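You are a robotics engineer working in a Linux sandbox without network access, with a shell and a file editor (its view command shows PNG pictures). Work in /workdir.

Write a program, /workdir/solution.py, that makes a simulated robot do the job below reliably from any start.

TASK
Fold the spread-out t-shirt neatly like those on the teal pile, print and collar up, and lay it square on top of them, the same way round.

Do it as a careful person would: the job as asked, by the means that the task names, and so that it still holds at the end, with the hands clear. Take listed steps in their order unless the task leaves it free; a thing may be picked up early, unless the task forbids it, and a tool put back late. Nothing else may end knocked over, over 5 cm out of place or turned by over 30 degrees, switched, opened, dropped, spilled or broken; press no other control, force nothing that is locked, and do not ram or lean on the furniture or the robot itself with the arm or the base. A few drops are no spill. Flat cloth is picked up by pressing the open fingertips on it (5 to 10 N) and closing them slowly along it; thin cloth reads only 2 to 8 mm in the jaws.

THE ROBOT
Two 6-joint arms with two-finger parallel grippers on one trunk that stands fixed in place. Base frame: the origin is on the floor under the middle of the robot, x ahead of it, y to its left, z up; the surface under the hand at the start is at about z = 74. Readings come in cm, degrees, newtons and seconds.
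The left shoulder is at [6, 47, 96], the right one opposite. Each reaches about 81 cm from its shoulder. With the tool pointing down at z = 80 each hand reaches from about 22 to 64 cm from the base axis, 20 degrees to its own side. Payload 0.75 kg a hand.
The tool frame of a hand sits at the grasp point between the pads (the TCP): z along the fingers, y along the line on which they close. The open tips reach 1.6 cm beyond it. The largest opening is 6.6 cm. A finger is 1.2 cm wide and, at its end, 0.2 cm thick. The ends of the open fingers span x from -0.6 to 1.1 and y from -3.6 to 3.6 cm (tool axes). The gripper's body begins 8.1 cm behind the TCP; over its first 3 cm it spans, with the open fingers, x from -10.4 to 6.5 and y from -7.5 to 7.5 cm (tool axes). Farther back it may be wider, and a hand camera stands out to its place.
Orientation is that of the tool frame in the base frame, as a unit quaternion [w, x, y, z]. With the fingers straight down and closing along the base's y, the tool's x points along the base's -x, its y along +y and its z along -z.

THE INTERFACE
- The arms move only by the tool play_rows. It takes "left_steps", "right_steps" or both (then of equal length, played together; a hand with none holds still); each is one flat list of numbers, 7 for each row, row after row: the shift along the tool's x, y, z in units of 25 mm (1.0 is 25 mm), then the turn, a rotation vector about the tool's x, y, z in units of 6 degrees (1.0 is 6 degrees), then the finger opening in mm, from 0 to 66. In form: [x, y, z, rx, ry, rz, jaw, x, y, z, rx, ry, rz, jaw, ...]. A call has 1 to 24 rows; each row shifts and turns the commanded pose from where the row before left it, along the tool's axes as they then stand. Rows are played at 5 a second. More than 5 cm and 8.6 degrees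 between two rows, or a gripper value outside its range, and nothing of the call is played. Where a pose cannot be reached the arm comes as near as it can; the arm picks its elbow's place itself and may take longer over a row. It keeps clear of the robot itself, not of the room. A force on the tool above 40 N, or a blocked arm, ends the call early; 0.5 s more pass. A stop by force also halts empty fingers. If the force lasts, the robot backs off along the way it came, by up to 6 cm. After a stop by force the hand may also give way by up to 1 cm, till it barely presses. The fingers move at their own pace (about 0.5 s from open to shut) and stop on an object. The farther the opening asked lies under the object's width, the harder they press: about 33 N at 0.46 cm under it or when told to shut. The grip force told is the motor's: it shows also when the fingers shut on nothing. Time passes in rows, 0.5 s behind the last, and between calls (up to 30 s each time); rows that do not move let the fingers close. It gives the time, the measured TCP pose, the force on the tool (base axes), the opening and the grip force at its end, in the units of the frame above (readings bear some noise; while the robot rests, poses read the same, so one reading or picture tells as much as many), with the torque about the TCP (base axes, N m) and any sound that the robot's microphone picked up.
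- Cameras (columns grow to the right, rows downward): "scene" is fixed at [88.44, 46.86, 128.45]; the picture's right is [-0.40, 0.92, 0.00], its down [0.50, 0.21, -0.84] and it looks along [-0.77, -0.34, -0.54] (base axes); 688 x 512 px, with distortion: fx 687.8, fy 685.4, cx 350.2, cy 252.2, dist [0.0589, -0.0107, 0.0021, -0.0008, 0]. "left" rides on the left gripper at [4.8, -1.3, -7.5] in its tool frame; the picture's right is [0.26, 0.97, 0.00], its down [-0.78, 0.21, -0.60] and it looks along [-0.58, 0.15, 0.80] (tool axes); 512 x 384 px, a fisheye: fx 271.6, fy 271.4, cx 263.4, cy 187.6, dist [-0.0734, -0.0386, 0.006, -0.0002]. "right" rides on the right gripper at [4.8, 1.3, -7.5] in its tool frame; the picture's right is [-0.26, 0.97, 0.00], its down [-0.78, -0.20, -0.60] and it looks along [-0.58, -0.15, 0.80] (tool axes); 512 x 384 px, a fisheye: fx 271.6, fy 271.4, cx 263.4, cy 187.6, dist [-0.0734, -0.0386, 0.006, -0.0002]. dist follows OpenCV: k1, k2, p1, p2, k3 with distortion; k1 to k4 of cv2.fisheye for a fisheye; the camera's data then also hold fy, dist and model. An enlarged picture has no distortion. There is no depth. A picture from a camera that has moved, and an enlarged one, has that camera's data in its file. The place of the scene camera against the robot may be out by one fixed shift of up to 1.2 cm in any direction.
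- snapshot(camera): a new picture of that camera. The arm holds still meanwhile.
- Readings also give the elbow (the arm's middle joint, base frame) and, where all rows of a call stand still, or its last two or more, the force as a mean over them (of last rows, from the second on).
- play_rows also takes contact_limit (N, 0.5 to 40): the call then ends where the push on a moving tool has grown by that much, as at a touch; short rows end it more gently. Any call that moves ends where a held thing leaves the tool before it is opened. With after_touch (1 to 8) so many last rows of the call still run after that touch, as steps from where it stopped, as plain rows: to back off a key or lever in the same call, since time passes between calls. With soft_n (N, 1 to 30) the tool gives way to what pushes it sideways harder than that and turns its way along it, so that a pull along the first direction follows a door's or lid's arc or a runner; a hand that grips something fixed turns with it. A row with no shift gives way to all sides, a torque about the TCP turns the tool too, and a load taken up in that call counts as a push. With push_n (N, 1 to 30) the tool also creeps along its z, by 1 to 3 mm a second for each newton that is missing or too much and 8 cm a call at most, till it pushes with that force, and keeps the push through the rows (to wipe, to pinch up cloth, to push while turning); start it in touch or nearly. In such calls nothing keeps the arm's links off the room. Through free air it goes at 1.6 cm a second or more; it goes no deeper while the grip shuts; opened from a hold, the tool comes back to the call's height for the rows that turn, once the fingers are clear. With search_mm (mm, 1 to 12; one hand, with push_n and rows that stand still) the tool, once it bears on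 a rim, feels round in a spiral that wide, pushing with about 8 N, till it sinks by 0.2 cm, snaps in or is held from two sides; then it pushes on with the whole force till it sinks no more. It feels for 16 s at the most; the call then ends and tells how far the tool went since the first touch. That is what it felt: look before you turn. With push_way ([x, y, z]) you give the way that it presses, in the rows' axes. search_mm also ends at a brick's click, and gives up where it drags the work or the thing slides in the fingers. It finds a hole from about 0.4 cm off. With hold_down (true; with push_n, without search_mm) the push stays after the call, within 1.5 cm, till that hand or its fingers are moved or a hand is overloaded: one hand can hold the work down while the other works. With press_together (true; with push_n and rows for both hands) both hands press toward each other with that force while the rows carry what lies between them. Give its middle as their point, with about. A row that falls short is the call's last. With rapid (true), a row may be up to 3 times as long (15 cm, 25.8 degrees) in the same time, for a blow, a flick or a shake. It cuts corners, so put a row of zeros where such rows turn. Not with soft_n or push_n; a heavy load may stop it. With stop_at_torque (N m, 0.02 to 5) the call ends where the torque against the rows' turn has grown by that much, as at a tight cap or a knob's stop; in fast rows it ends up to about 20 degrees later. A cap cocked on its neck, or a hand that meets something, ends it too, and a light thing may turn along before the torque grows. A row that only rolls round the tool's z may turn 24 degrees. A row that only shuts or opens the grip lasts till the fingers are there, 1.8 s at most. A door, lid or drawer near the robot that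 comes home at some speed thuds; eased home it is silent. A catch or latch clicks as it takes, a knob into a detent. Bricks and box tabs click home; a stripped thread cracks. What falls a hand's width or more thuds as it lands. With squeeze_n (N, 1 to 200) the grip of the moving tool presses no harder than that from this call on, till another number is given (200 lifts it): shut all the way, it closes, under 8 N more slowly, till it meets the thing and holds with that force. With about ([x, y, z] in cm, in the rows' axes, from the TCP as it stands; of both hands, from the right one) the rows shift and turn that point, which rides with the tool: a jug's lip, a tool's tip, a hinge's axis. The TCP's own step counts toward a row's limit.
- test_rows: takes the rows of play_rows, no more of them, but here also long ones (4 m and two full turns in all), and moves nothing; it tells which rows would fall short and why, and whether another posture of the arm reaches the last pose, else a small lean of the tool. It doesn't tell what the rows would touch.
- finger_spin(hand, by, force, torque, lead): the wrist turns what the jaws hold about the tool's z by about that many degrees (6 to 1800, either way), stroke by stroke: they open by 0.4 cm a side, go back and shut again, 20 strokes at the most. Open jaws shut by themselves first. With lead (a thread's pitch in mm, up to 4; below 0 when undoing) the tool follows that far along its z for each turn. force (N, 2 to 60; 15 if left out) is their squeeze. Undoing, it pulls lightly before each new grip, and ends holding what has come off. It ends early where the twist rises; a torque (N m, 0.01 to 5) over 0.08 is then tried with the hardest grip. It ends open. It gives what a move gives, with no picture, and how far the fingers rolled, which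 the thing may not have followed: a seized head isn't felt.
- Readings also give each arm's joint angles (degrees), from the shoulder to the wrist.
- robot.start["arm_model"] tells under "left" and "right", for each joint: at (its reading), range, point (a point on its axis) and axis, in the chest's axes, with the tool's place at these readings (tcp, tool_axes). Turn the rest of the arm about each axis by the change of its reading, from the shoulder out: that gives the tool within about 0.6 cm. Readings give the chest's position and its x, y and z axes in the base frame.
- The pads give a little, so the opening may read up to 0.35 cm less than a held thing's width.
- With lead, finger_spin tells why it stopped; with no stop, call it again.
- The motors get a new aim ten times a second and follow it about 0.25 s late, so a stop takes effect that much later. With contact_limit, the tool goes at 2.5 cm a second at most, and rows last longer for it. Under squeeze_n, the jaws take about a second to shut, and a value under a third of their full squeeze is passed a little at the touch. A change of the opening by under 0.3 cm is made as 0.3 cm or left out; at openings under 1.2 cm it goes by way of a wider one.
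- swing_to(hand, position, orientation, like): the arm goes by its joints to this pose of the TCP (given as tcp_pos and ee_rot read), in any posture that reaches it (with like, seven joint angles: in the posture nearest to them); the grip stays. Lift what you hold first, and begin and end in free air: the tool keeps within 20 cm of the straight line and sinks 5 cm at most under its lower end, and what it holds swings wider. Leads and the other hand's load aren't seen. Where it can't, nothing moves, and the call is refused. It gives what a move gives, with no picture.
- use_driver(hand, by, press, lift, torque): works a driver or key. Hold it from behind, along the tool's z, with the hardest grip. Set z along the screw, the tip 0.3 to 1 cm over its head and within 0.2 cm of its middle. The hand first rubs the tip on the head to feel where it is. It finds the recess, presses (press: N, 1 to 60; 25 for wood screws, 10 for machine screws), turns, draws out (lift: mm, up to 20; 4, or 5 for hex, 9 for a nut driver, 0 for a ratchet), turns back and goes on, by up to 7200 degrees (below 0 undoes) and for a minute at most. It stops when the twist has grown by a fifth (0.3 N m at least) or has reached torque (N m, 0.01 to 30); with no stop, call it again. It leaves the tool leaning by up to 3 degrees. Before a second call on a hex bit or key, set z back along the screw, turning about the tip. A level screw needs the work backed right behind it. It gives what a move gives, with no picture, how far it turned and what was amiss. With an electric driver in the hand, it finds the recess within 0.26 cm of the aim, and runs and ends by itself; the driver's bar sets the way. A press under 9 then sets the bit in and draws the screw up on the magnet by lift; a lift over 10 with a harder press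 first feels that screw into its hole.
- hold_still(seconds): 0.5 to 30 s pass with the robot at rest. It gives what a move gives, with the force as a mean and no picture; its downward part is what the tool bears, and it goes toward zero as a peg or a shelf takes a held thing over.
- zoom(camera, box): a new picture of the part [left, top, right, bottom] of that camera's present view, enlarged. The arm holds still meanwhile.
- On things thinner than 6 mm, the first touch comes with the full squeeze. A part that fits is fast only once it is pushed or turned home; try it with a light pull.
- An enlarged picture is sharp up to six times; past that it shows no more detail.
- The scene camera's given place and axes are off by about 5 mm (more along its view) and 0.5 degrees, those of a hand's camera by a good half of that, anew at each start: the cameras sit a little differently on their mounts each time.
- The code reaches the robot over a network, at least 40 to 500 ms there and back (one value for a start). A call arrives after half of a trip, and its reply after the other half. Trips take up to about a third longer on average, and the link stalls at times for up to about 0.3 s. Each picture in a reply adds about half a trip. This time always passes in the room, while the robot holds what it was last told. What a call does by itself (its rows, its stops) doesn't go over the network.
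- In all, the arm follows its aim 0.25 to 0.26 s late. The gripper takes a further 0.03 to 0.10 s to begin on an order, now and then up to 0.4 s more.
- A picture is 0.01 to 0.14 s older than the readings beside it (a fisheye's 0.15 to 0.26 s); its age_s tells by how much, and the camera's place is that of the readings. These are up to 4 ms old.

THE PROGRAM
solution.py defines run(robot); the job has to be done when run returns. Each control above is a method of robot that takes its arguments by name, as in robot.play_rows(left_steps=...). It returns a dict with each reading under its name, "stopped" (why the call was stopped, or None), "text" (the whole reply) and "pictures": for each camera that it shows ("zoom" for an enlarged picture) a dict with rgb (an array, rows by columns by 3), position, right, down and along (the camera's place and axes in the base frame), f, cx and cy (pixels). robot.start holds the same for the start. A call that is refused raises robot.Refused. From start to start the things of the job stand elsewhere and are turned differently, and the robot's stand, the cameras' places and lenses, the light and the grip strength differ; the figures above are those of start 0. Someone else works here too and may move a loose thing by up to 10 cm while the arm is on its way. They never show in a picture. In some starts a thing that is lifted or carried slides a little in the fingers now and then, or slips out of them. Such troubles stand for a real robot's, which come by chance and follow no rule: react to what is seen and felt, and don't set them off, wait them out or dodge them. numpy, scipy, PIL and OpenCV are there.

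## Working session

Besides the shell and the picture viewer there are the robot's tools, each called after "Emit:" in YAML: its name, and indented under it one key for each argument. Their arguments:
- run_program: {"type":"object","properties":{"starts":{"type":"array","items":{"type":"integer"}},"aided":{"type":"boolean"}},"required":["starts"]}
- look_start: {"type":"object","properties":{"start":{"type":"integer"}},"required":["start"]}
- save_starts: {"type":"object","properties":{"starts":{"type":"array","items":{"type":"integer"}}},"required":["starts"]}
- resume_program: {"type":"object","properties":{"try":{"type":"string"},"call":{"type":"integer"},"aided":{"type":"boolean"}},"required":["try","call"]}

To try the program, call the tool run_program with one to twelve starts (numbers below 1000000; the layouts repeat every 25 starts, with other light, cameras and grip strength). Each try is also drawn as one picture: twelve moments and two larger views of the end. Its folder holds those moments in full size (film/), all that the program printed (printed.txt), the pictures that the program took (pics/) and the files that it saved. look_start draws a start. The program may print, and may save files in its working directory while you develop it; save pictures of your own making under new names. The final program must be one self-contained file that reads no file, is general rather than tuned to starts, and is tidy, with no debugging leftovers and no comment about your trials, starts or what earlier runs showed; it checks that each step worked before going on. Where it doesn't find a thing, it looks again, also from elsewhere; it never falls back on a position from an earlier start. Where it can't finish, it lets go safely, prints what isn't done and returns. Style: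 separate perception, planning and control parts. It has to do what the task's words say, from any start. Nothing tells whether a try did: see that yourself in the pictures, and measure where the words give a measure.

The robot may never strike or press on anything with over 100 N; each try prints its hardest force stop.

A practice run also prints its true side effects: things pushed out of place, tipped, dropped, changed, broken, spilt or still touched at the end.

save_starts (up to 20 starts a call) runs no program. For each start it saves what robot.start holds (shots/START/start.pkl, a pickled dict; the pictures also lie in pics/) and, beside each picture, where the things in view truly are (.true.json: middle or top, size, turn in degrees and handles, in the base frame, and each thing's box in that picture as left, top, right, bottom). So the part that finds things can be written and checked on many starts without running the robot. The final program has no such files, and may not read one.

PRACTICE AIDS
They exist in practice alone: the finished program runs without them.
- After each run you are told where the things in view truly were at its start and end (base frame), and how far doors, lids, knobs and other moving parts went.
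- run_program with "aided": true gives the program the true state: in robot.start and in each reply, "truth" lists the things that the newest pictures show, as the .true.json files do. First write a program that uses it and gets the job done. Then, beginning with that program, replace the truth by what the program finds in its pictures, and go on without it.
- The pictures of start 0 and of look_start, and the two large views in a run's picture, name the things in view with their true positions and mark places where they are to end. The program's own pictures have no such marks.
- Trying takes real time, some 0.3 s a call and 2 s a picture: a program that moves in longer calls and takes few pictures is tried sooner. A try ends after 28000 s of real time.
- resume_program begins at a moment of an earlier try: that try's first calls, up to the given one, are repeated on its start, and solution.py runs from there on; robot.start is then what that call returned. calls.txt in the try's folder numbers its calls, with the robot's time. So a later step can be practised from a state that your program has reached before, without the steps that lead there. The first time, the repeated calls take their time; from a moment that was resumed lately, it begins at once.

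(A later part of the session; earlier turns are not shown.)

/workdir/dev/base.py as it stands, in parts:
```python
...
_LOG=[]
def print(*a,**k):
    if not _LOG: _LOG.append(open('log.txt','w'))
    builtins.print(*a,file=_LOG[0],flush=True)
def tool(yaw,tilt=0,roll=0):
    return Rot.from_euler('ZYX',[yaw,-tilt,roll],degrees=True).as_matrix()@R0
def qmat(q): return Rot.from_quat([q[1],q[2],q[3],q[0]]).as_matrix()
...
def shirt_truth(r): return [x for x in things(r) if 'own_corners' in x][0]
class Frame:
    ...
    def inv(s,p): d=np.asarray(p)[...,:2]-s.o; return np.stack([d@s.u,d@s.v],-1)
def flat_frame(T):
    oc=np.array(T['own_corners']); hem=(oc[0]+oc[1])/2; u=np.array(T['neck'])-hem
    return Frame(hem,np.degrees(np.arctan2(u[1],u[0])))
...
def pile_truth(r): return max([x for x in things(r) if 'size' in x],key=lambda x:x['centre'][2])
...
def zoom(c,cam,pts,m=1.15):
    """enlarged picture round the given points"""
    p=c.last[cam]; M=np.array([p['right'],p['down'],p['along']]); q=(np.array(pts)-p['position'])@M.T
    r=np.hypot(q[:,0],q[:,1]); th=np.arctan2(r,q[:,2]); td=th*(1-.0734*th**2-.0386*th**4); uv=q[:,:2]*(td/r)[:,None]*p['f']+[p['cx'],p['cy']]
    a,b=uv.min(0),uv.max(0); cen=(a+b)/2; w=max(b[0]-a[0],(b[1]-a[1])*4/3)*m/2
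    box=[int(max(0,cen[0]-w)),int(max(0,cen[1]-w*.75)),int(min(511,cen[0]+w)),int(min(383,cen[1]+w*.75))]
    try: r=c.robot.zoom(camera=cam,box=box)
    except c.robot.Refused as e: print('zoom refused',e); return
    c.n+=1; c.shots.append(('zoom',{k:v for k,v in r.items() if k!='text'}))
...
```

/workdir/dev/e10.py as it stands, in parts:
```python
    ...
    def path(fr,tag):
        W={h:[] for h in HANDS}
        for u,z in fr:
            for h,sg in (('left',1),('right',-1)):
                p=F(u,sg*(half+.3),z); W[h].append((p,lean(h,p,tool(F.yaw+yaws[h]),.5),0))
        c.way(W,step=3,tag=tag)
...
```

View /workdir/pics/s.png

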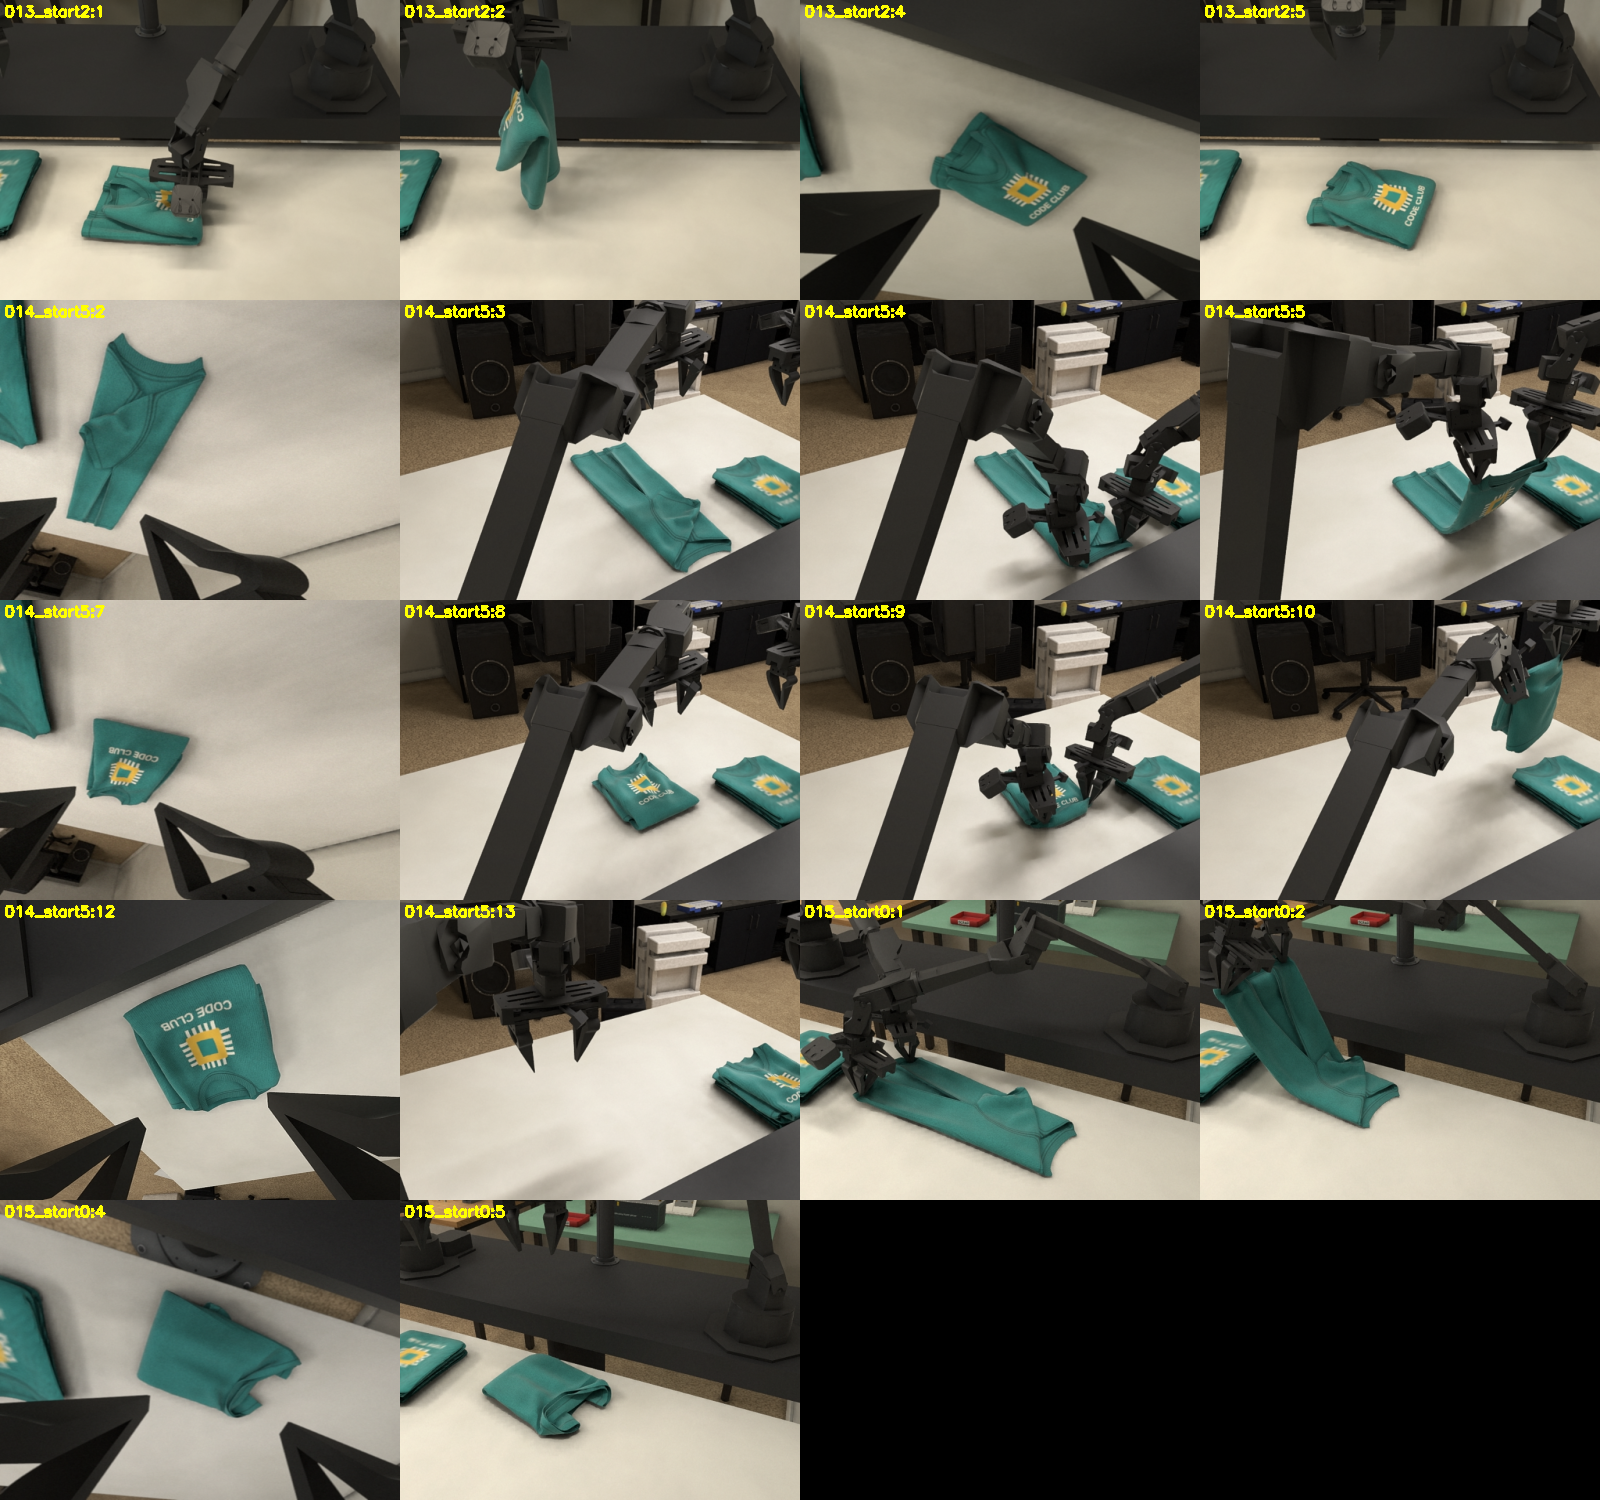

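```bash
cd /workdir; cat > dev/per.py <<'E'
import numpy as np, cv2, pickle
from scipy.spatial.transform import Rotation as Rot
from scipy.optimize import least_squares
class View:
    def __init__(s,p):
        s.rgb=p['rgb']; s.pos=np.array(p['position'],float)
        u,_,vt=np.linalg.svd(np.array([p['right'],p['down'],p['along']],float).T); s.R=u@vt
        s.K=np.array([[p['f'],0,p['cx']],[0,p.get('fy',p['f']),p['cy']],[0,0,1.]]); s.d=np.array(p.get('dist',[0]*5),float); s.fish=p.get('model')=='fisheye'
        im=cv2.GaussianBlur(s.rgb.astype(np.float32),(0,0),.8); r,g,b=im.transpose(2,0,1)
        s.t=np.minimum(g-r,1.5*(b-r))/(g+r+20); s.g=g
        s.mask=cv2.morphologyEx((s.t>.14).astype(np.uint8),cv2.MORPH_OPEN,np.ones((3,3),np.uint8))
        s.edges()
    def rays(s,uv):
        uv=np.asarray(uv,float).reshape(-1,1,2)
        xy=(cv2.fisheye.undistortPoints(uv,s.K,s.d[:4]) if s.fish else cv2.undistortPoints(uv,s.K,s.d)).reshape(-1,2)
        q=np.c_[xy,np.ones(len(xy))]; return q/np.linalg.norm(q,axis=1)[:,None]@s.R.T
    def edges(s):
        from scipy.ndimage import map_coordinates as mc
        cs,_=cv2.findContours(s.mask,cv2.RETR_EXTERNAL,cv2.CHAIN_APPROX_NONE); H,W=s.mask.shape
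        pts=np.concatenate([c[::2,0] for c in cs if len(c)>30]+[np.zeros((0,2))]).astype(float)
        sm=cv2.GaussianBlur(s.mask.astype(np.float32),(0,0),2); gy,gx=np.gradient(sm)
        at=lambda a,p:mc(a,[p[:,1],p[:,0]],order=1,mode='nearest')
        n=-np.c_[at(gx,pts),at(gy,pts)]; n/=np.linalg.norm(n,axis=1)[:,None]+1e-9
        ok=(at(s.g,pts+3.5*n)>at(s.g,pts-3*n)*1.0)&(at(s.g,pts+3.5*n)>70)&(at(s.t,pts+4*n)<.07)&(pts.min(1)>4)&(pts[:,0]<W-5)&(pts[:,1]<H-5)
        if s.fish: ok&=np.linalg.norm(pts-s.K[:2,2],axis=1)<245
        a=at(s.t,pts); b=at(s.t,pts+1.5*n); pts=pts+n*np.clip(1.5*(a-.14)/np.maximum(a-b,1e-3),-1,2)[:,None]
        s.uv=pts[ok]; s.dirs=s.rays(s.uv) if ok.any() else np.zeros((0,3))
def hit(pos,d,z):
    k=(z-pos[2])/np.minimum(d[:,2],-.05); return pos[:2]+d[:,:2]*k[:,None],k
def sdist(p,poly):
    a=poly; e=np.roll(poly,-1,0)-a; w=p[:,None]-a; t=np.clip((w*e).sum(2)/(e*e).sum(1),0,1)
    d=np.linalg.norm(w-t[...,None]*e,axis=2).min(1)
    y=p[:,1:2]; cross=((a[:,1]>y)!=(a[:,1]+e[:,1]>y))&(w[...,0]<w[...,1]*e[:,0]/np.where(e[:,1]==0,1e-9,e[:,1]))
    return np.where(cross.sum(1)%2,-d,d)
HALF=np.array([(0,16.65),(26.5,16.65),(24.6,20.6),(34,26),(41.1,13.8),(44.2,6.6),(45.1,5.4),(43.9,3)])
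SHIRT=np.vstack([HALF,[(43.5,0)],HALF[::-1]*[1,-1]])
E
cat > dev/cal.py <<'E'
import sys; sys.path.insert(0,'/workdir/dev')
from per import *
import base as B
np.set_printoptions(linewidth=200,suppress=True)
out={}
for s in (0,3,4,6,9,10):
    st,sh=pickle.load(open(f'/workdir/runs/006_start{s}/shots.pkl','rb'))[:2]
    T=B.shirt_truth(st); F=B.flat_frame(T); pile=B.pile_truth(st); Q=B.Frame(pile['centre'],pile['yaw']+90)
    box=np.array([(11.45,9.45),(-11.45,9.45),(-11.45,-9.45),(11.45,-9.45)])
    print('start',s)
    for cam,r in sh:
        if cam=='scene': continue
        v=View(r['pictures'][cam]); R=B.qmat(r[cam+'_ee_rot']); tip=np.array(r[cam+'_tcp_pos'])+1.6*R[:,2]
        d=v.dirs[v.dirs[:,2]<-.25]
        def res(x):
            E=Rot.from_rotvec(np.radians(x[:3])).as_matrix(); pos=v.pos+x[3:]; dd=d@E.T
            p,k=hit(pos,dd,74.2); e=sdist(F.inv(p),SHIRT)
            e2=np.minimum(sdist(Q.inv(hit(pos,dd,74.5)[0]),box),sdist(Q.inv(hit(pos,dd,77.6)[0]),box))
            return np.where(abs(e)<abs(e2),e,e2*.3)/k*-dd[:,2]**0*271
        x=np.zeros(6)
        for sc,sp in ((30,.3),(8,.5),(2,1),(.7,2)):
            f=lambda x:np.r_[(lambda e:np.sign(e)*np.sqrt(np.log1p((e/sc)**2)))(res(x)),x[:3]/6,x[3:]/sp]
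            o=least_squares(f,x); x=o.x
        e=res(x); E=Rot.from_rotvec(np.radians(x[:3])).as_matrix(); dt=v.pos+x[3:]+E@(tip-v.pos)-tip
        sd=np.sqrt(np.diag(np.linalg.inv(o.jac.T@o.jac)))
        print(cam[0],tip.round(0),'q',np.array(r[cam+'_joint angles']).round(0)[[0,1,3,4,5,6]],'rot',x[:3].round(1),'tool',(R.T@x[:3]).round(1),'dtip',dt.round(1),'n',len(e),'mad %.2f'%np.median(abs(e)),'sd',sd[3:].round(1))
        out.setdefault((s,cam),[]).append((r[cam+'_joint angles'],tip,R,v.pos,x,np.linalg.inv(o.jac.T@o.jac),np.median(abs(e))))
pickle.dump(out,open('/workdir/dev/cal.pkl','wb'))
E
sed -i 's/^def print(\*a,\*\*k):/def _print(*a,**k):/' dev/base.py; sed -i 's/^def tool(yaw/print=_print\ndef tool(yaw/' dev/base.py; time python3 dev/cal.py | head -64 | cut -c1-170
```

```text
start 0Traceback (most recent call last):
  File "/workdir/dev/cal.py", line 13, in <module>
    v=View(r['pictures'][cam]); R=B.qmat(r[cam+'_ee_rot']); tip=np.array(r[cam+'_tcp_pos'])+1.6*R[:,2]
                                         ~^^^^^^^^^^^^^^^
KeyError: 'left_ee_rot'

real	0m0.651s
user	0m0.612s
sys	0m0.085s
```

```bash
cd /workdir; ls; ls dev runs; wc -l dev/*.py; cat dev/base.py
```

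```text
dev
pics
runs
shots
solution.py
start0
dev:
all.py
base.py
cal.py
cam.py
e1.py
e10.py
e2.py
e3.py
e4.py
e5.py
e6.py
e7.py
e8.py
e9.py
fe.py
grid.py
per.py
sheet.py

runs:
002_start1
003_start0
004_start3
004_start7
004_start8
005_start3
006_start0
006_start10
006_start3
006_start4
006_start6
006_start9
007_start0
007_start1
007_start10
007_start11
007_start2
007_start3
007_start4
007_start5
007_start6
007_start7
007_start8
007_start9
008_start0
008_start1
008_start10
008_start11
008_start2
008_start3
008_start4
008_start5
008_start6
008_start7
008_start8
008_start9
009_start0
009_start1
009_start10
009_start11
009_start2
009_start3
009_start4
009_start5
009_start6
009_start7
009_start8
009_start9
010_start1
011_start0
011_start1
011_start2
011_start3
011_start4
011_start5
012_start1
013_start2
014_start5
015_start0
   10 dev/all.py
  293 dev/base.py
   28 dev/cal.py
   27 dev/cam.py
   32 dev/e1.py
   54 dev/e10.py
   33 dev/e2.py
   11 dev/e3.py
   27 dev/e4.py
   34 dev/e5.py
   12 dev/e6.py
   19 dev/e7.py
   27 dev/e8.py
   24 dev/e9.py
   48 dev/fe.py
   13 dev/grid.py
   36 dev/per.py
   10 dev/sheet.py
  738 total
import time, pickle
import numpy as np, cv2
from scipy.spatial.transform import Rotation as Rot
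HANDS=('left','right')
SH={'left':np.array([6,47,96.]),'right':np.array([6,-47,96.])}
R0=np.diag([-1.,1,-1])
TIP=1.6
import builtins
_LOG=[]
def _print(*a,**k):
    if not _LOG: _LOG.append(open('log.txt','w'))
    builtins.print(*a,file=_LOG[0],flush=True)
print=_print
def tool(yaw,tilt=0,roll=0):
    return Rot.from_euler('ZYX',[yaw,-tilt,roll],degrees=True).as_matrix()@R0
def qmat(q): return Rot.from_quat([q[1],q[2],q[3],q[0]]).as_matrix()
def bearing(h,p): return np.degrees(np.arctan2(p[1]-SH[h][1],p[0]-SH[h][0]))
def wdist(h,p,R): return np.linalg.norm(np.asarray(p)-21.6*R[:,2]-SH[h])
def ik(h,p,R):
    """q1,q2,q4,q5,q6,q7 or None"""
    w=np.asarray(p)-21.6*R[:,2]-SH[h]; d=np.linalg.norm(w)
    if d>60.5: return None
    b=np.arctan2(w[1],w[0]); pol=np.arccos(w[2]/d)
    a1=pol-np.arccos((30.6**2+d*d-900)/(2*30.6*d)); a2=pol+np.arccos((900+d*d-30.6**2)/(60*d))
    M=Rot.from_euler('ZY',[b,a2]).as_matrix().T@R
    q5,q6,q7=Rot.from_matrix(M).as_euler('ZYZ',degrees=True)
    return np.array([np.degrees(b),np.degrees(a1)-11.3,np.degrees(a2-a1)+11.3,q5,q6,q7])
def reachable(h,p,R,m=1):
    q=ik(h,p,R)
    return q is not None and q[1]<70-3*m and q[2]>11.3+14*m and q[4]<126-3*m and abs(q[5])<175-3*m
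def lean(h,p,R,dz=0,axis=None):
    """lean R outwards as little as needed"""
    b=np.radians(bearing(h,p)); ax=np.array([np.sin(b),-np.cos(b),0])
    if axis is not None: ax=axis*np.sign(axis@ax)
    for t in np.arange(0,56,1.):
        Q=Rot.from_rotvec(ax*np.radians(t)).as_matrix()@R
        if reachable(h,np.asarray(p)-[0,0,dz],Q,1.3): break
    return Q
def P(xy,z): return np.array([xy[0],xy[1],z],float)
class Ctl:
    """poses are those of the fingertips"""
    def __init__(s,robot):
        s.robot=robot; s.r=robot.start; s.t0=time.time(); s.n=0; s.p={}; s.R={}; s.shots=[]; s.last={}
        for h in HANDS: s.sync(h)
        s.j={h:min(66,s.r[h+'_opening']*10) for h in HANDS}
        for h in HANDS:
            if s.r[h+'_grasp_force']>10: s.j[h]=0
    def meas(s,h):
        R=qmat(s.r[h+'_ee_rot']); return np.array(s.r[h+'_tcp_pos'])+TIP*R[:,2],R
    def sync(s,h): s.p[h],s.R[h]=s.meas(h)
    def log(s,tag,hs=HANDS):
        r=s.r
        o=f"[{s.n} t={r['time_s']:.1f} real={time.time()-s.t0:.0f}] {tag} {r['stopped'] or ''}"
        for h in hs:
            p,R=s.meas(h); e=np.degrees(Rot.from_matrix(R@s.R[h].T).as_rotvec())
            o+=f"\n    {h[0]} p={p.round(1)} dp={(p-s.p[h]).round(1)} dR={e.round(1)} F={r.get(h+'_mean force',r[h+'_force'])} op={r[h+'_opening']} g={r[h+'_grasp_force']} q={[int(v) for v in r[h+'_joint angles']]}"
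        for l in r['text'].split('\n'):
            if not l.startswith(('left_','right_','chest','time_s','left joints','right joints')): o+='\n    >> '+l
        print(o,flush=True)
    def play(s,seq,tag='',**kw):
        n=len(next(iter(seq.values()))); a=0; tries=0
        while a<n:
            args={}
            for h,poses in seq.items():
                rows=[]; todo=list(poses[a:a+24])
                for p,R,j in todo:
                    d=s.R[h].T@((p-TIP*R[:,2])-(s.p[h]-TIP*s.R[h][:,2])); w=np.degrees(Rot.from_matrix(s.R[h].T@R).as_rotvec())
                    d*=min(1,4.95/max(np.linalg.norm(d),1e-9)); w*=min(1,8.5/max(np.linalg.norm(w),1e-9))
                    rows+=list(d/2.5)+list(w/6)+[float(np.clip(j,0,66))]
                    t=s.p[h]-TIP*s.R[h][:,2]+s.R[h]@d; s.R[h]=s.R[h]@Rot.from_rotvec(np.radians(w)).as_matrix()
                    s.p[h]=t+TIP*s.R[h][:,2]; s.j[h]=j
                args[h+'_steps']=[float(v) for v in rows]
            s.r=s.robot.play_rows(**args,**kw); s.n+=1
            s.log(tag,list(seq))
            st=s.r['stopped'] or next((k for k in s.r if 'out of reach' in k),None)
            if st:
                for h in seq: s.sync(h)
                if 'left the tool' in st and tries<4:
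                    a+=int(st.split('row ')[1].split()[0].strip(':,'))-1; tries+=1; continue
                break
            if 'push_n' in kw:
                for h in seq: s.sync(h)
            a+=24
        return s.r
    def way(s,ways,step=4.5,turn=8,rest=0,nmin=1,tag='',**kw):
        seq={h:[] for h in ways}
        cur={h:(s.p[h],s.R[h],s.j[h]) for h in ways}
        for k in range(len(next(iter(ways.values())))):
            nx={}
            for h in ways:
                p,R,j=ways[h][k]; c=cur[h]
                nx[h]=(c[0] if p is None else np.array(p,float),c[1] if R is None else R,c[2] if j is None else j)
            rv={h:Rot.from_matrix(cur[h][1].T@nx[h][1]).as_rotvec() for h in ways}
            n=max([nmin]+[int(np.ceil(max(np.linalg.norm(nx[h][0]-cur[h][0])/step,np.degrees(np.linalg.norm(rv[h]))/turn))) for h in ways])
            for i in range(1,n+1):
                u=i/n
                for h in ways:
                    seq[h].append((cur[h][0]*(1-u)+nx[h][0]*u,cur[h][1]@Rot.from_rotvec(rv[h]*u).as_matrix(),cur[h][2]*(1-u)+nx[h][2]*u))
            cur=nx
        for h in ways: seq[h]+=[cur[h]]*rest
        return s.play(seq,tag,**kw)
    def go(s,h,p=None,R=None,j=None,**kw): return s.way({h:[(p,R,j)]},**kw)
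    def snap(s,cam):
        r=s.robot.snapshot(camera=cam); s.n+=1; s.r=r
        s.shots.append((cam,{k:v for k,v in r.items() if k!='text'}))
        print(f"[{s.n}] snap {cam} real={time.time()-s.t0:.0f}",flush=True)
        s.last[cam]=r['pictures'][cam]
        return r['pictures'][cam]
def things(r):
    t=r['truth']
    return t['things'] if isinstance(t,dict) else t
def shirt_truth(r): return [x for x in things(r) if 'own_corners' in x][0]
class Frame:
    def __init__(s,o,yaw):
        s.o=np.array(o[:2],float); s.yaw=yaw; a=np.radians(yaw); s.u=np.array([np.cos(a),np.sin(a)]); s.v=np.array([-np.sin(a),np.cos(a)])
    def __call__(s,u,v,z=None):
        p=s.o+u*s.u+v*s.v
        return p if z is None else P(p,z)
    def inv(s,p): d=np.asarray(p)[...,:2]-s.o; return np.stack([d@s.u,d@s.v],-1)
def flat_frame(T):
    oc=np.array(T['own_corners']); hem=(oc[0]+oc[1])/2; u=np.array(T['neck'])-hem
    return Frame(hem,np.degrees(np.arctan2(u[1],u[0])))
def report(c,F):
    T=shirt_truth(c.r); print('TRUE',F.inv(np.array(T['own_corners']+[T['neck']])).round(1).tolist(),'z',[p[2] for p in T['own_corners']+[T['neck']]],'top',T['top_z'],'open',T.get('lies_open'))
    return T
LAY={47.7:0,44.8:1,49.1:2,41.2:3,49.2:4,44.2:5,49.4:6,42.5:7,45.2:8,43.5:10,43.7:11}
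def layout(T): return 9 if T['centre'][:2]==[49.1,20.3] else LAY[T['centre'][0]]
def pile_truth(r): return max([x for x in things(r) if 'size' in x],key=lambda x:x['centre'][2])
KEY=np.array([(0,-16.65),(0,16.65),(34.6,25.2),(34.6,-25.2),(43.45,0)])
def fit_frame(T,idx,key=KEY):
    w=np.array(T['own_corners']+[T['neck']])[idx,:2]; m=key[idx]
    a=w-w.mean(0); b=m-m.mean(0)
    yaw=np.degrees(np.arctan2((b[:,0]*a[:,1]-b[:,1]*a[:,0]).sum(),(a*b).sum()))
    return Frame(w.mean(0)-Frame((0,0),yaw)(*m.mean(0)),yaw)

def zoom(c,cam,pts,m=1.15):
    """enlarged picture round the given points"""
    p=c.last[cam]; M=np.array([p['right'],p['down'],p['along']]); q=(np.array(pts)-p['position'])@M.T
    r=np.hypot(q[:,0],q[:,1]); th=np.arctan2(r,q[:,2]); td=th*(1-.0734*th**2-.0386*th**4); uv=q[:,:2]*(td/r)[:,None]*p['f']+[p['cx'],p['cy']]
    a,b=uv.min(0),uv.max(0); cen=(a+b)/2; w=max(b[0]-a[0],(b[1]-a[1])*4/3)*m/2
    box=[int(max(0,cen[0]-w)),int(max(0,cen[1]-w*.75)),int(min(511,cen[0]+w)),int(min(383,cen[1]+w*.75))]
    try: r=c.robot.zoom(camera=cam,box=box)
    except c.robot.Refused as e: print('zoom refused',e); return
    c.n+=1; c.shots.append(('zoom',{k:v for k,v in r.items() if k!='text'}))
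def hover(c,G,z=74.3,up=7):
    c.way({h:[(P(g[0],z+up),g[1],g[2]),(P(g[0],z+2),None,None),(P(g[0],z+.7),None,None)] for h,g in G.items()},tag='hover')
def settle(c,G,n=4):
    return {h:[(c.p[h]+(P(g[0],0)-c.meas(h)[0])*[1,1,0],c.R[h],c.j[h])]*n for h,g in G.items()}
def pinch(c,G,push=6,n=7,shift=None,z=74.3,up=7):
    hover(c,G,z,up); seq=settle(c,G,6)
    for h in G:
        p,R,j=seq[h][-1]; d=np.zeros(3) if shift is None else shift[h]
        seq[h]+=[(p+d*t+[0,0,.05*t],R,j*(1-t)) for t in np.linspace(0,1,n+1)[1:]]; seq[h].append(seq[h][-1])
    c.play(seq,'pinch',push_n=push)
    return {h:c.r[h+'_opening']>.1 for h in G}
def view(h,xy,yaw,z=109):
    for zz in np.arange(z,95,-2):
        R=tool(yaw); d=(zz+9-74)*.27-4.8
        p=P(np.array(xy)-d*np.array([np.cos(np.radians(yaw)),np.sin(np.radians(yaw))]),zz); p[0]=max(p[0],27)
        if reachable(h,p,R): break
        R=lean(h,p,R)
        if reachable(h,p,R) and R[2,2]<-.96: break
    return p,R,66
def look(c,xy,yaw,ryaw=35,z=106,scene=False):
    up=lambda h:(c.p[h]+[0,0,5],lean(h,c.p[h]+[0,0,5],c.R[h]),None)
    c.way({'left':[up('left'),view('left',xy,yaw,z)],'right':[up('right'),(P((29,-20),100),tool(ryaw,0),66)]},tag='look',rest=0)
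    c.snap('left')
    if scene: c.snap('scene')
def drag(c,F,G,pts,push=3,piv=(23,0),bulge=(0,0),step=1.7,stretch=0,z=74.3):
    dy=G.yaw-F.yaw; n=int(max(np.linalg.norm(G(*q)-F(*q)) for q in pts.values())*(1+abs(dy)/800)/step)+2
    fr=[]
    for t in np.linspace(0,1,n):
        cen=F(*piv)*(1-t)+G(*piv)*t+np.array(bulge)*np.sin(np.pi*t); H=Frame((0,0),F.yaw+dy*t); fr.append(Frame(cen-H(*piv),H.yaw))
    seq={}; mid=np.mean(list(pts.values()),0)
    for h,q in pts.items():
        b=bearing(h,fr[n//2](*q)); e=np.array(q)-mid; e=e/max(np.linalg.norm(e),1e-6)*stretch/2
        seq[h]=[(f(*(q+e*min(1,i/3)),z+.7),lean(h,f(*q,z),tool(b+f.yaw-fr[n//2].yaw),2),0) for i,f in enumerate(fr)]
    G0={h:(s[0][0],s[0][1],0) for h,s in seq.items()}
    hover(c,G0,z); st=settle(c,G0,5)
    c.play({h:(st[h]+s[1:])[:24] for h,s in seq.items()},'drag',push_n=push)
    if n+4>24: c.play({h:[(c.p[h],c.R[h],0)]*2+[(P(p,c.p[h][2]),R,j) for p,R,j in (st[h]+s[1:])[24:]] for h,s in seq.items()},'drag',push_n=push)
def near_yaw(h,p,yaw,period=180):
    b=bearing(h,p); return b+(yaw-b+period/2)%period-period/2
def turn(axis,deg): return Rot.from_rotvec(np.asarray(axis,float)*np.radians(deg)).as_matrix()
def upright(R): return tool(np.degrees(np.arctan2(-R[0,1],R[1,1])))
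def carry_over(c,ends,H,zend=76.5,tilt=0,n=12):
    seq={}
    for h,b in ends.items():
        a=c.p[h][:2]; d=np.linalg.norm(b-a); e=P((b-a)/d,0); ax=np.cross([0,0,1],e); seq[h]=[]
        V=upright(c.R[h])
        for t in np.linspace(0,1,n+1)[1:]:
            p=P((a+b)/2+(a-b)/2*np.cos(np.pi*t),74.8+H[h]*np.sin(np.pi*t)+(zend-74.8)*t)
            seq[h].append((p,lean(h,p,turn(ax,tilt*t)@V,1),0))
    c.way(seq,tag='carry')
def lay(c,ends,dirn,z,jaw=25,sweep=5):
    err={h:(c.meas(h)[0]-c.p[h]) for h in ends}; W={}
    for h,b in ends.items():
        e=err[h]*[1,1,.7]; p=P(b,z[h])-e; q=P(b+dirn*sweep[h],z[h])-e
        V=c.R[h]
        W[h]=[(p,lean(h,p,V),0),(p+P(dirn*.25,0),None,jaw)]+[(p+(q-p)*t,lean(h,p+(q-p)*t,V),jaw) for t in (.15,.4,.7,1)]
    c.way(W,tag='lay')
def side_fold(c,F,sg,var,z0,vf=9.6):
    op,ins,keep,zl,zr,swr=var; jaw=25
    edge={'right':(2.2,16.65),'left':(32.3,25.0)}
    g={h:(u,sg*(v-ins)) for h,(u,v) in edge.items()}
    Rg={}
    for h,q in g.items():
        R=tool(near_yaw(h,F(*q),F.yaw)); Rg[h]=lean(h,F(q[0],q[1],74),R,1,axis=R[:,1])
        if not reachable(h,F(q[0],q[1],73),Rg[h]) or Rg[h][2,2]>-.93: Rg[h]=lean(h,F(q[0],q[1],74),R,1)
    ok=pinch(c,{h:(F(*q),Rg[h],op) for h,q in g.items()},6,shift={h:P(-sg*F.v*keep*op/20,0) for h in g})
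    report(c,F)
    s=op/20*(1-keep)*.9
    ends={h:F(q[0],sg*(2*vf-(abs(q[1])-op/20)+s)) for h,q in g.items()}
    carry_over(c,ends,{h:.4*np.linalg.norm(ends[h]-F(*g[h])) for h in g},zend=z0+3.5)
    lay(c,ends,-sg*F.v,{'left':z0+zl,'right':z0+zr},jaw,{'left':6,'right':swr})
def strip_frame(T,F):
    cs=np.array(T['corners'])[:,:2]; o=np.argsort(F.inv(cs)[:,0]); a=cs[o[:2]].mean(0); b=cs[o[2:]].mean(0)
    return Frame(a,np.degrees(np.arctan2(*(b-a)[::-1])))
def half_fold(c,F,T,var):
    op,ins,H,over,zr=var; un,vn=F.inv(np.array(T['neck'])); q=(un-ins,0); h='left'
    pinch(c,{h:(F(*q),tool(near_yaw(h,F(*q),F.yaw-90)),op)},6,shift={h:P(-F.u*.5*op/20,0)},z=74.5)
    report(c,F)
    ends={h:F(ins+op/20+op/40+over,0)}
    carry_over(c,ends,{h:H},zend=zr+1.5,n=18)
    lay(c,ends,-F.u,{h:zr},25,{h:6})
def transfer(c,T,F,pile,var):
    op,ins,push,L=var; h='right'; un,vn=F.inv(np.array(T['neck'])); q=(max(un,0)+ins,0)
    R=tool(F.yaw-90); R=lean(h,F(q[0],0,74),R,1)
    c.way({'left':[((35,35,100),tool(0),66)]})
    pinch(c,{h:(F(*q),R,op)},push,z=75.5)
    c.snap('right'); report(c,F)
    a=c.p[h].copy(); seq=[]
    for t in np.linspace(0,1,9)[1:]:
        p=a+P(F.u*8*(1-np.cos(t*np.pi/2)),(L+8)*np.sin(t*np.pi/2)*t**.3); seq.append((p,lean(h,p,upright(R)),0))
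    G=Frame(pile['centre'],pile['yaw']+90); top=pile['foot_top_z'][1]
    Rf=tool(G.yaw+90)
    seq.append((G(-10.5,0,top+L+3),Rf,0))
    c.way({h:seq},step=3,tag='lift'); c.snap('scene'); report(c,G)
    seq=[]
    for t in np.linspace(0,1,13)[1:]:
        p=G(-11.45+L*np.sin(t*np.pi/2),0,top+2.5+(L-1.5)*np.cos(t*np.pi/2)); seq.append((p,Rf,0))
    c.way({h:seq},tag='down'); report(c,G)
    lay(c,{h:seq[-1][0][:2]},G.u,{h:top+2.5},40,{h:4})
    c.way({h:[(c.p[h]+[0,0,6],None,None),(G(-5,0,104),tool(0),66)]}); c.snap('right'); zoom(c,'right',[G(u,v,78) for u in (-16,16) for v in (-14,14)]); c.snap('scene')
    T=report(c,G); print(T); print(G.inv(np.array(T['corners'])).round(1))
def yaw_to(c,ways,n=None):
    """ways: hand->(p,yaw,R,jaw): roll the wrist the permitted way round"""
    W={}
    for h,(p,yaw,R,j) in ways.items():
        y0=near_yaw(h,c.p[h],np.degrees(np.arctan2(-c.R[h][0,1],c.R[h][1,1])),360); y1=near_yaw(h,p,yaw,360); p=np.array(p,float)
        W[h]=[(c.p[h]*(1-t)+p*t,lean(h,c.p[h]*(1-t)+p*t,tool(y0+(y1-y0)*t)),j) for t in (.33,.66)]+[(p,R,j)]
    c.way(W,tag='yaw')
def apart(h,p,yaw,ln,dz=1.):
    R=tool(yaw); ax=R[:,1]; b=np.radians(bearing(h,p)); out=np.array([np.sin(b),-np.cos(b),0]); ax=ax*np.sign(ax@out)
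    return lean(h,p,turn(ax,ln)@R,dz)
def pair_path(c,frames,half,yaws,ln,tag,step=3):
    """frames: list of (Frame,u,z); hands at v=+-half (right at +v)"""
    W={h:[] for h in HANDS}
    for F,u,z in frames:
        for h,sg in (('left',-1),('right',1)):
            p=F(u,sg*half,z); W[h].append((p,apart(h,p,F.yaw+yaws[h],ln),0))
    c.way(W,step=step,tag=tag)
def blend(F,G,t): return Frame(F.o*(1-t)+G.o*t,F.yaw*(1-t)+G.yaw*t)
def pair_transfer(c,F,half,yaws,pile,L=20.5,op=55,ins=1.2,flip=False):
    """F: origin at the middle of the spine, u pointing out of the package"""
    G0={}
    for h,sg in (('left',-1),('right',1)):
        p=F(-ins,sg*half,74); G0[h]=(p[:2],apart(h,p,F.yaw+yaws[h],12),op)
    yaw_to(c,{h:(P(g[0],88),F.yaw+yaws[h],g[1],op) for h,g in G0.items()})
    pinch(c,G0,6,z=75.5,shift={h:P(-F.u*.3*op/20,0) for h in HANDS}); c.snap('scene')
    top=pile['foot_top_z'][1]; Q=Frame(pile['centre'],pile['yaw']+270); G=Frame(Q(11.45,0),Q.yaw)
    fr=[(F,-ins-10*t*t,76+(L+7)*t) for t in np.linspace(0,1,7)[1:]]
    A=Frame(F(-ins-10,0),F.yaw); B=Frame(G(-23.5,-2),G.yaw)
    fr+=[(blend(A,B,t),0,top+L+4.5) for t in np.linspace(0,1,7)[1:]]
    pair_path(c,fr,half+.3,yaws,12,'lift'); c.snap('scene'); report(c,Q)
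    fr=[]
    for t in np.linspace(0,1,13):
        fr.append((Frame(G(0,-2*(1-t)),G.yaw),-23.5+22*(.5*t+.5*np.sin(t*np.pi/2)),top+3+(L-3)*(.5*(1-t)+.5*np.cos(t*np.pi/2))))
    pair_path(c,fr,half+.3,yaws,12,'down',step=2); report(c,Q)
    lay(c,{h:G(-1.5,sg*(half+.3)) for h,sg in (('left',-1),('right',1))},G.u,{h:top+2.5 for h in HANDS},45,{h:.5 for h in HANDS})
    c.way({h:[(c.p[h]+[1,0,8],None,None)] for h in HANDS})
    yaw_to(c,{'left':((33,25,100),0,tool(0),66),'right':(Q(3,0,104),0,tool(0),66)})
    c.snap('right'); zoom(c,'right',[Q(u,v,78) for u in (-14,14) for v in (-12,12)]); c.snap('scene')
    T=report(c,Q); print(T); print(Q.inv(np.array(T['corners'])).round(1))
def pair_look(c,xy):
    c.way({h:[(c.p[h]+[0,0,7],lean(h,c.p[h]+[0,0,7],c.R[h]),None)] for h in HANDS})
    p,R,j=view('left',xy,0,104); yaw_to(c,{'left':(p,0,R,66),'right':((29,-24,100),0,tool(0),66)})
    c.snap('left'); zoom(c,'left',[P(xy,75)+[a,b,0] for a in (-14,14) for b in (-14,14)]); c.snap('scene')
def box_frame(T,F):
    """frame of the package with the direction nearest to F's"""
    cs=np.array(T['corners'])[:,:2]; o=np.argsort(F.inv(cs)[:,0]); a=cs[o[:2]].mean(0); b=cs[o[2:]].mean(0)
    y=np.degrees(np.arctan2(*(b-a)[::-1])); y=F.yaw+(y-F.yaw+180)%360-180
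    return Frame(a,y),np.linalg.norm(b-a)
```

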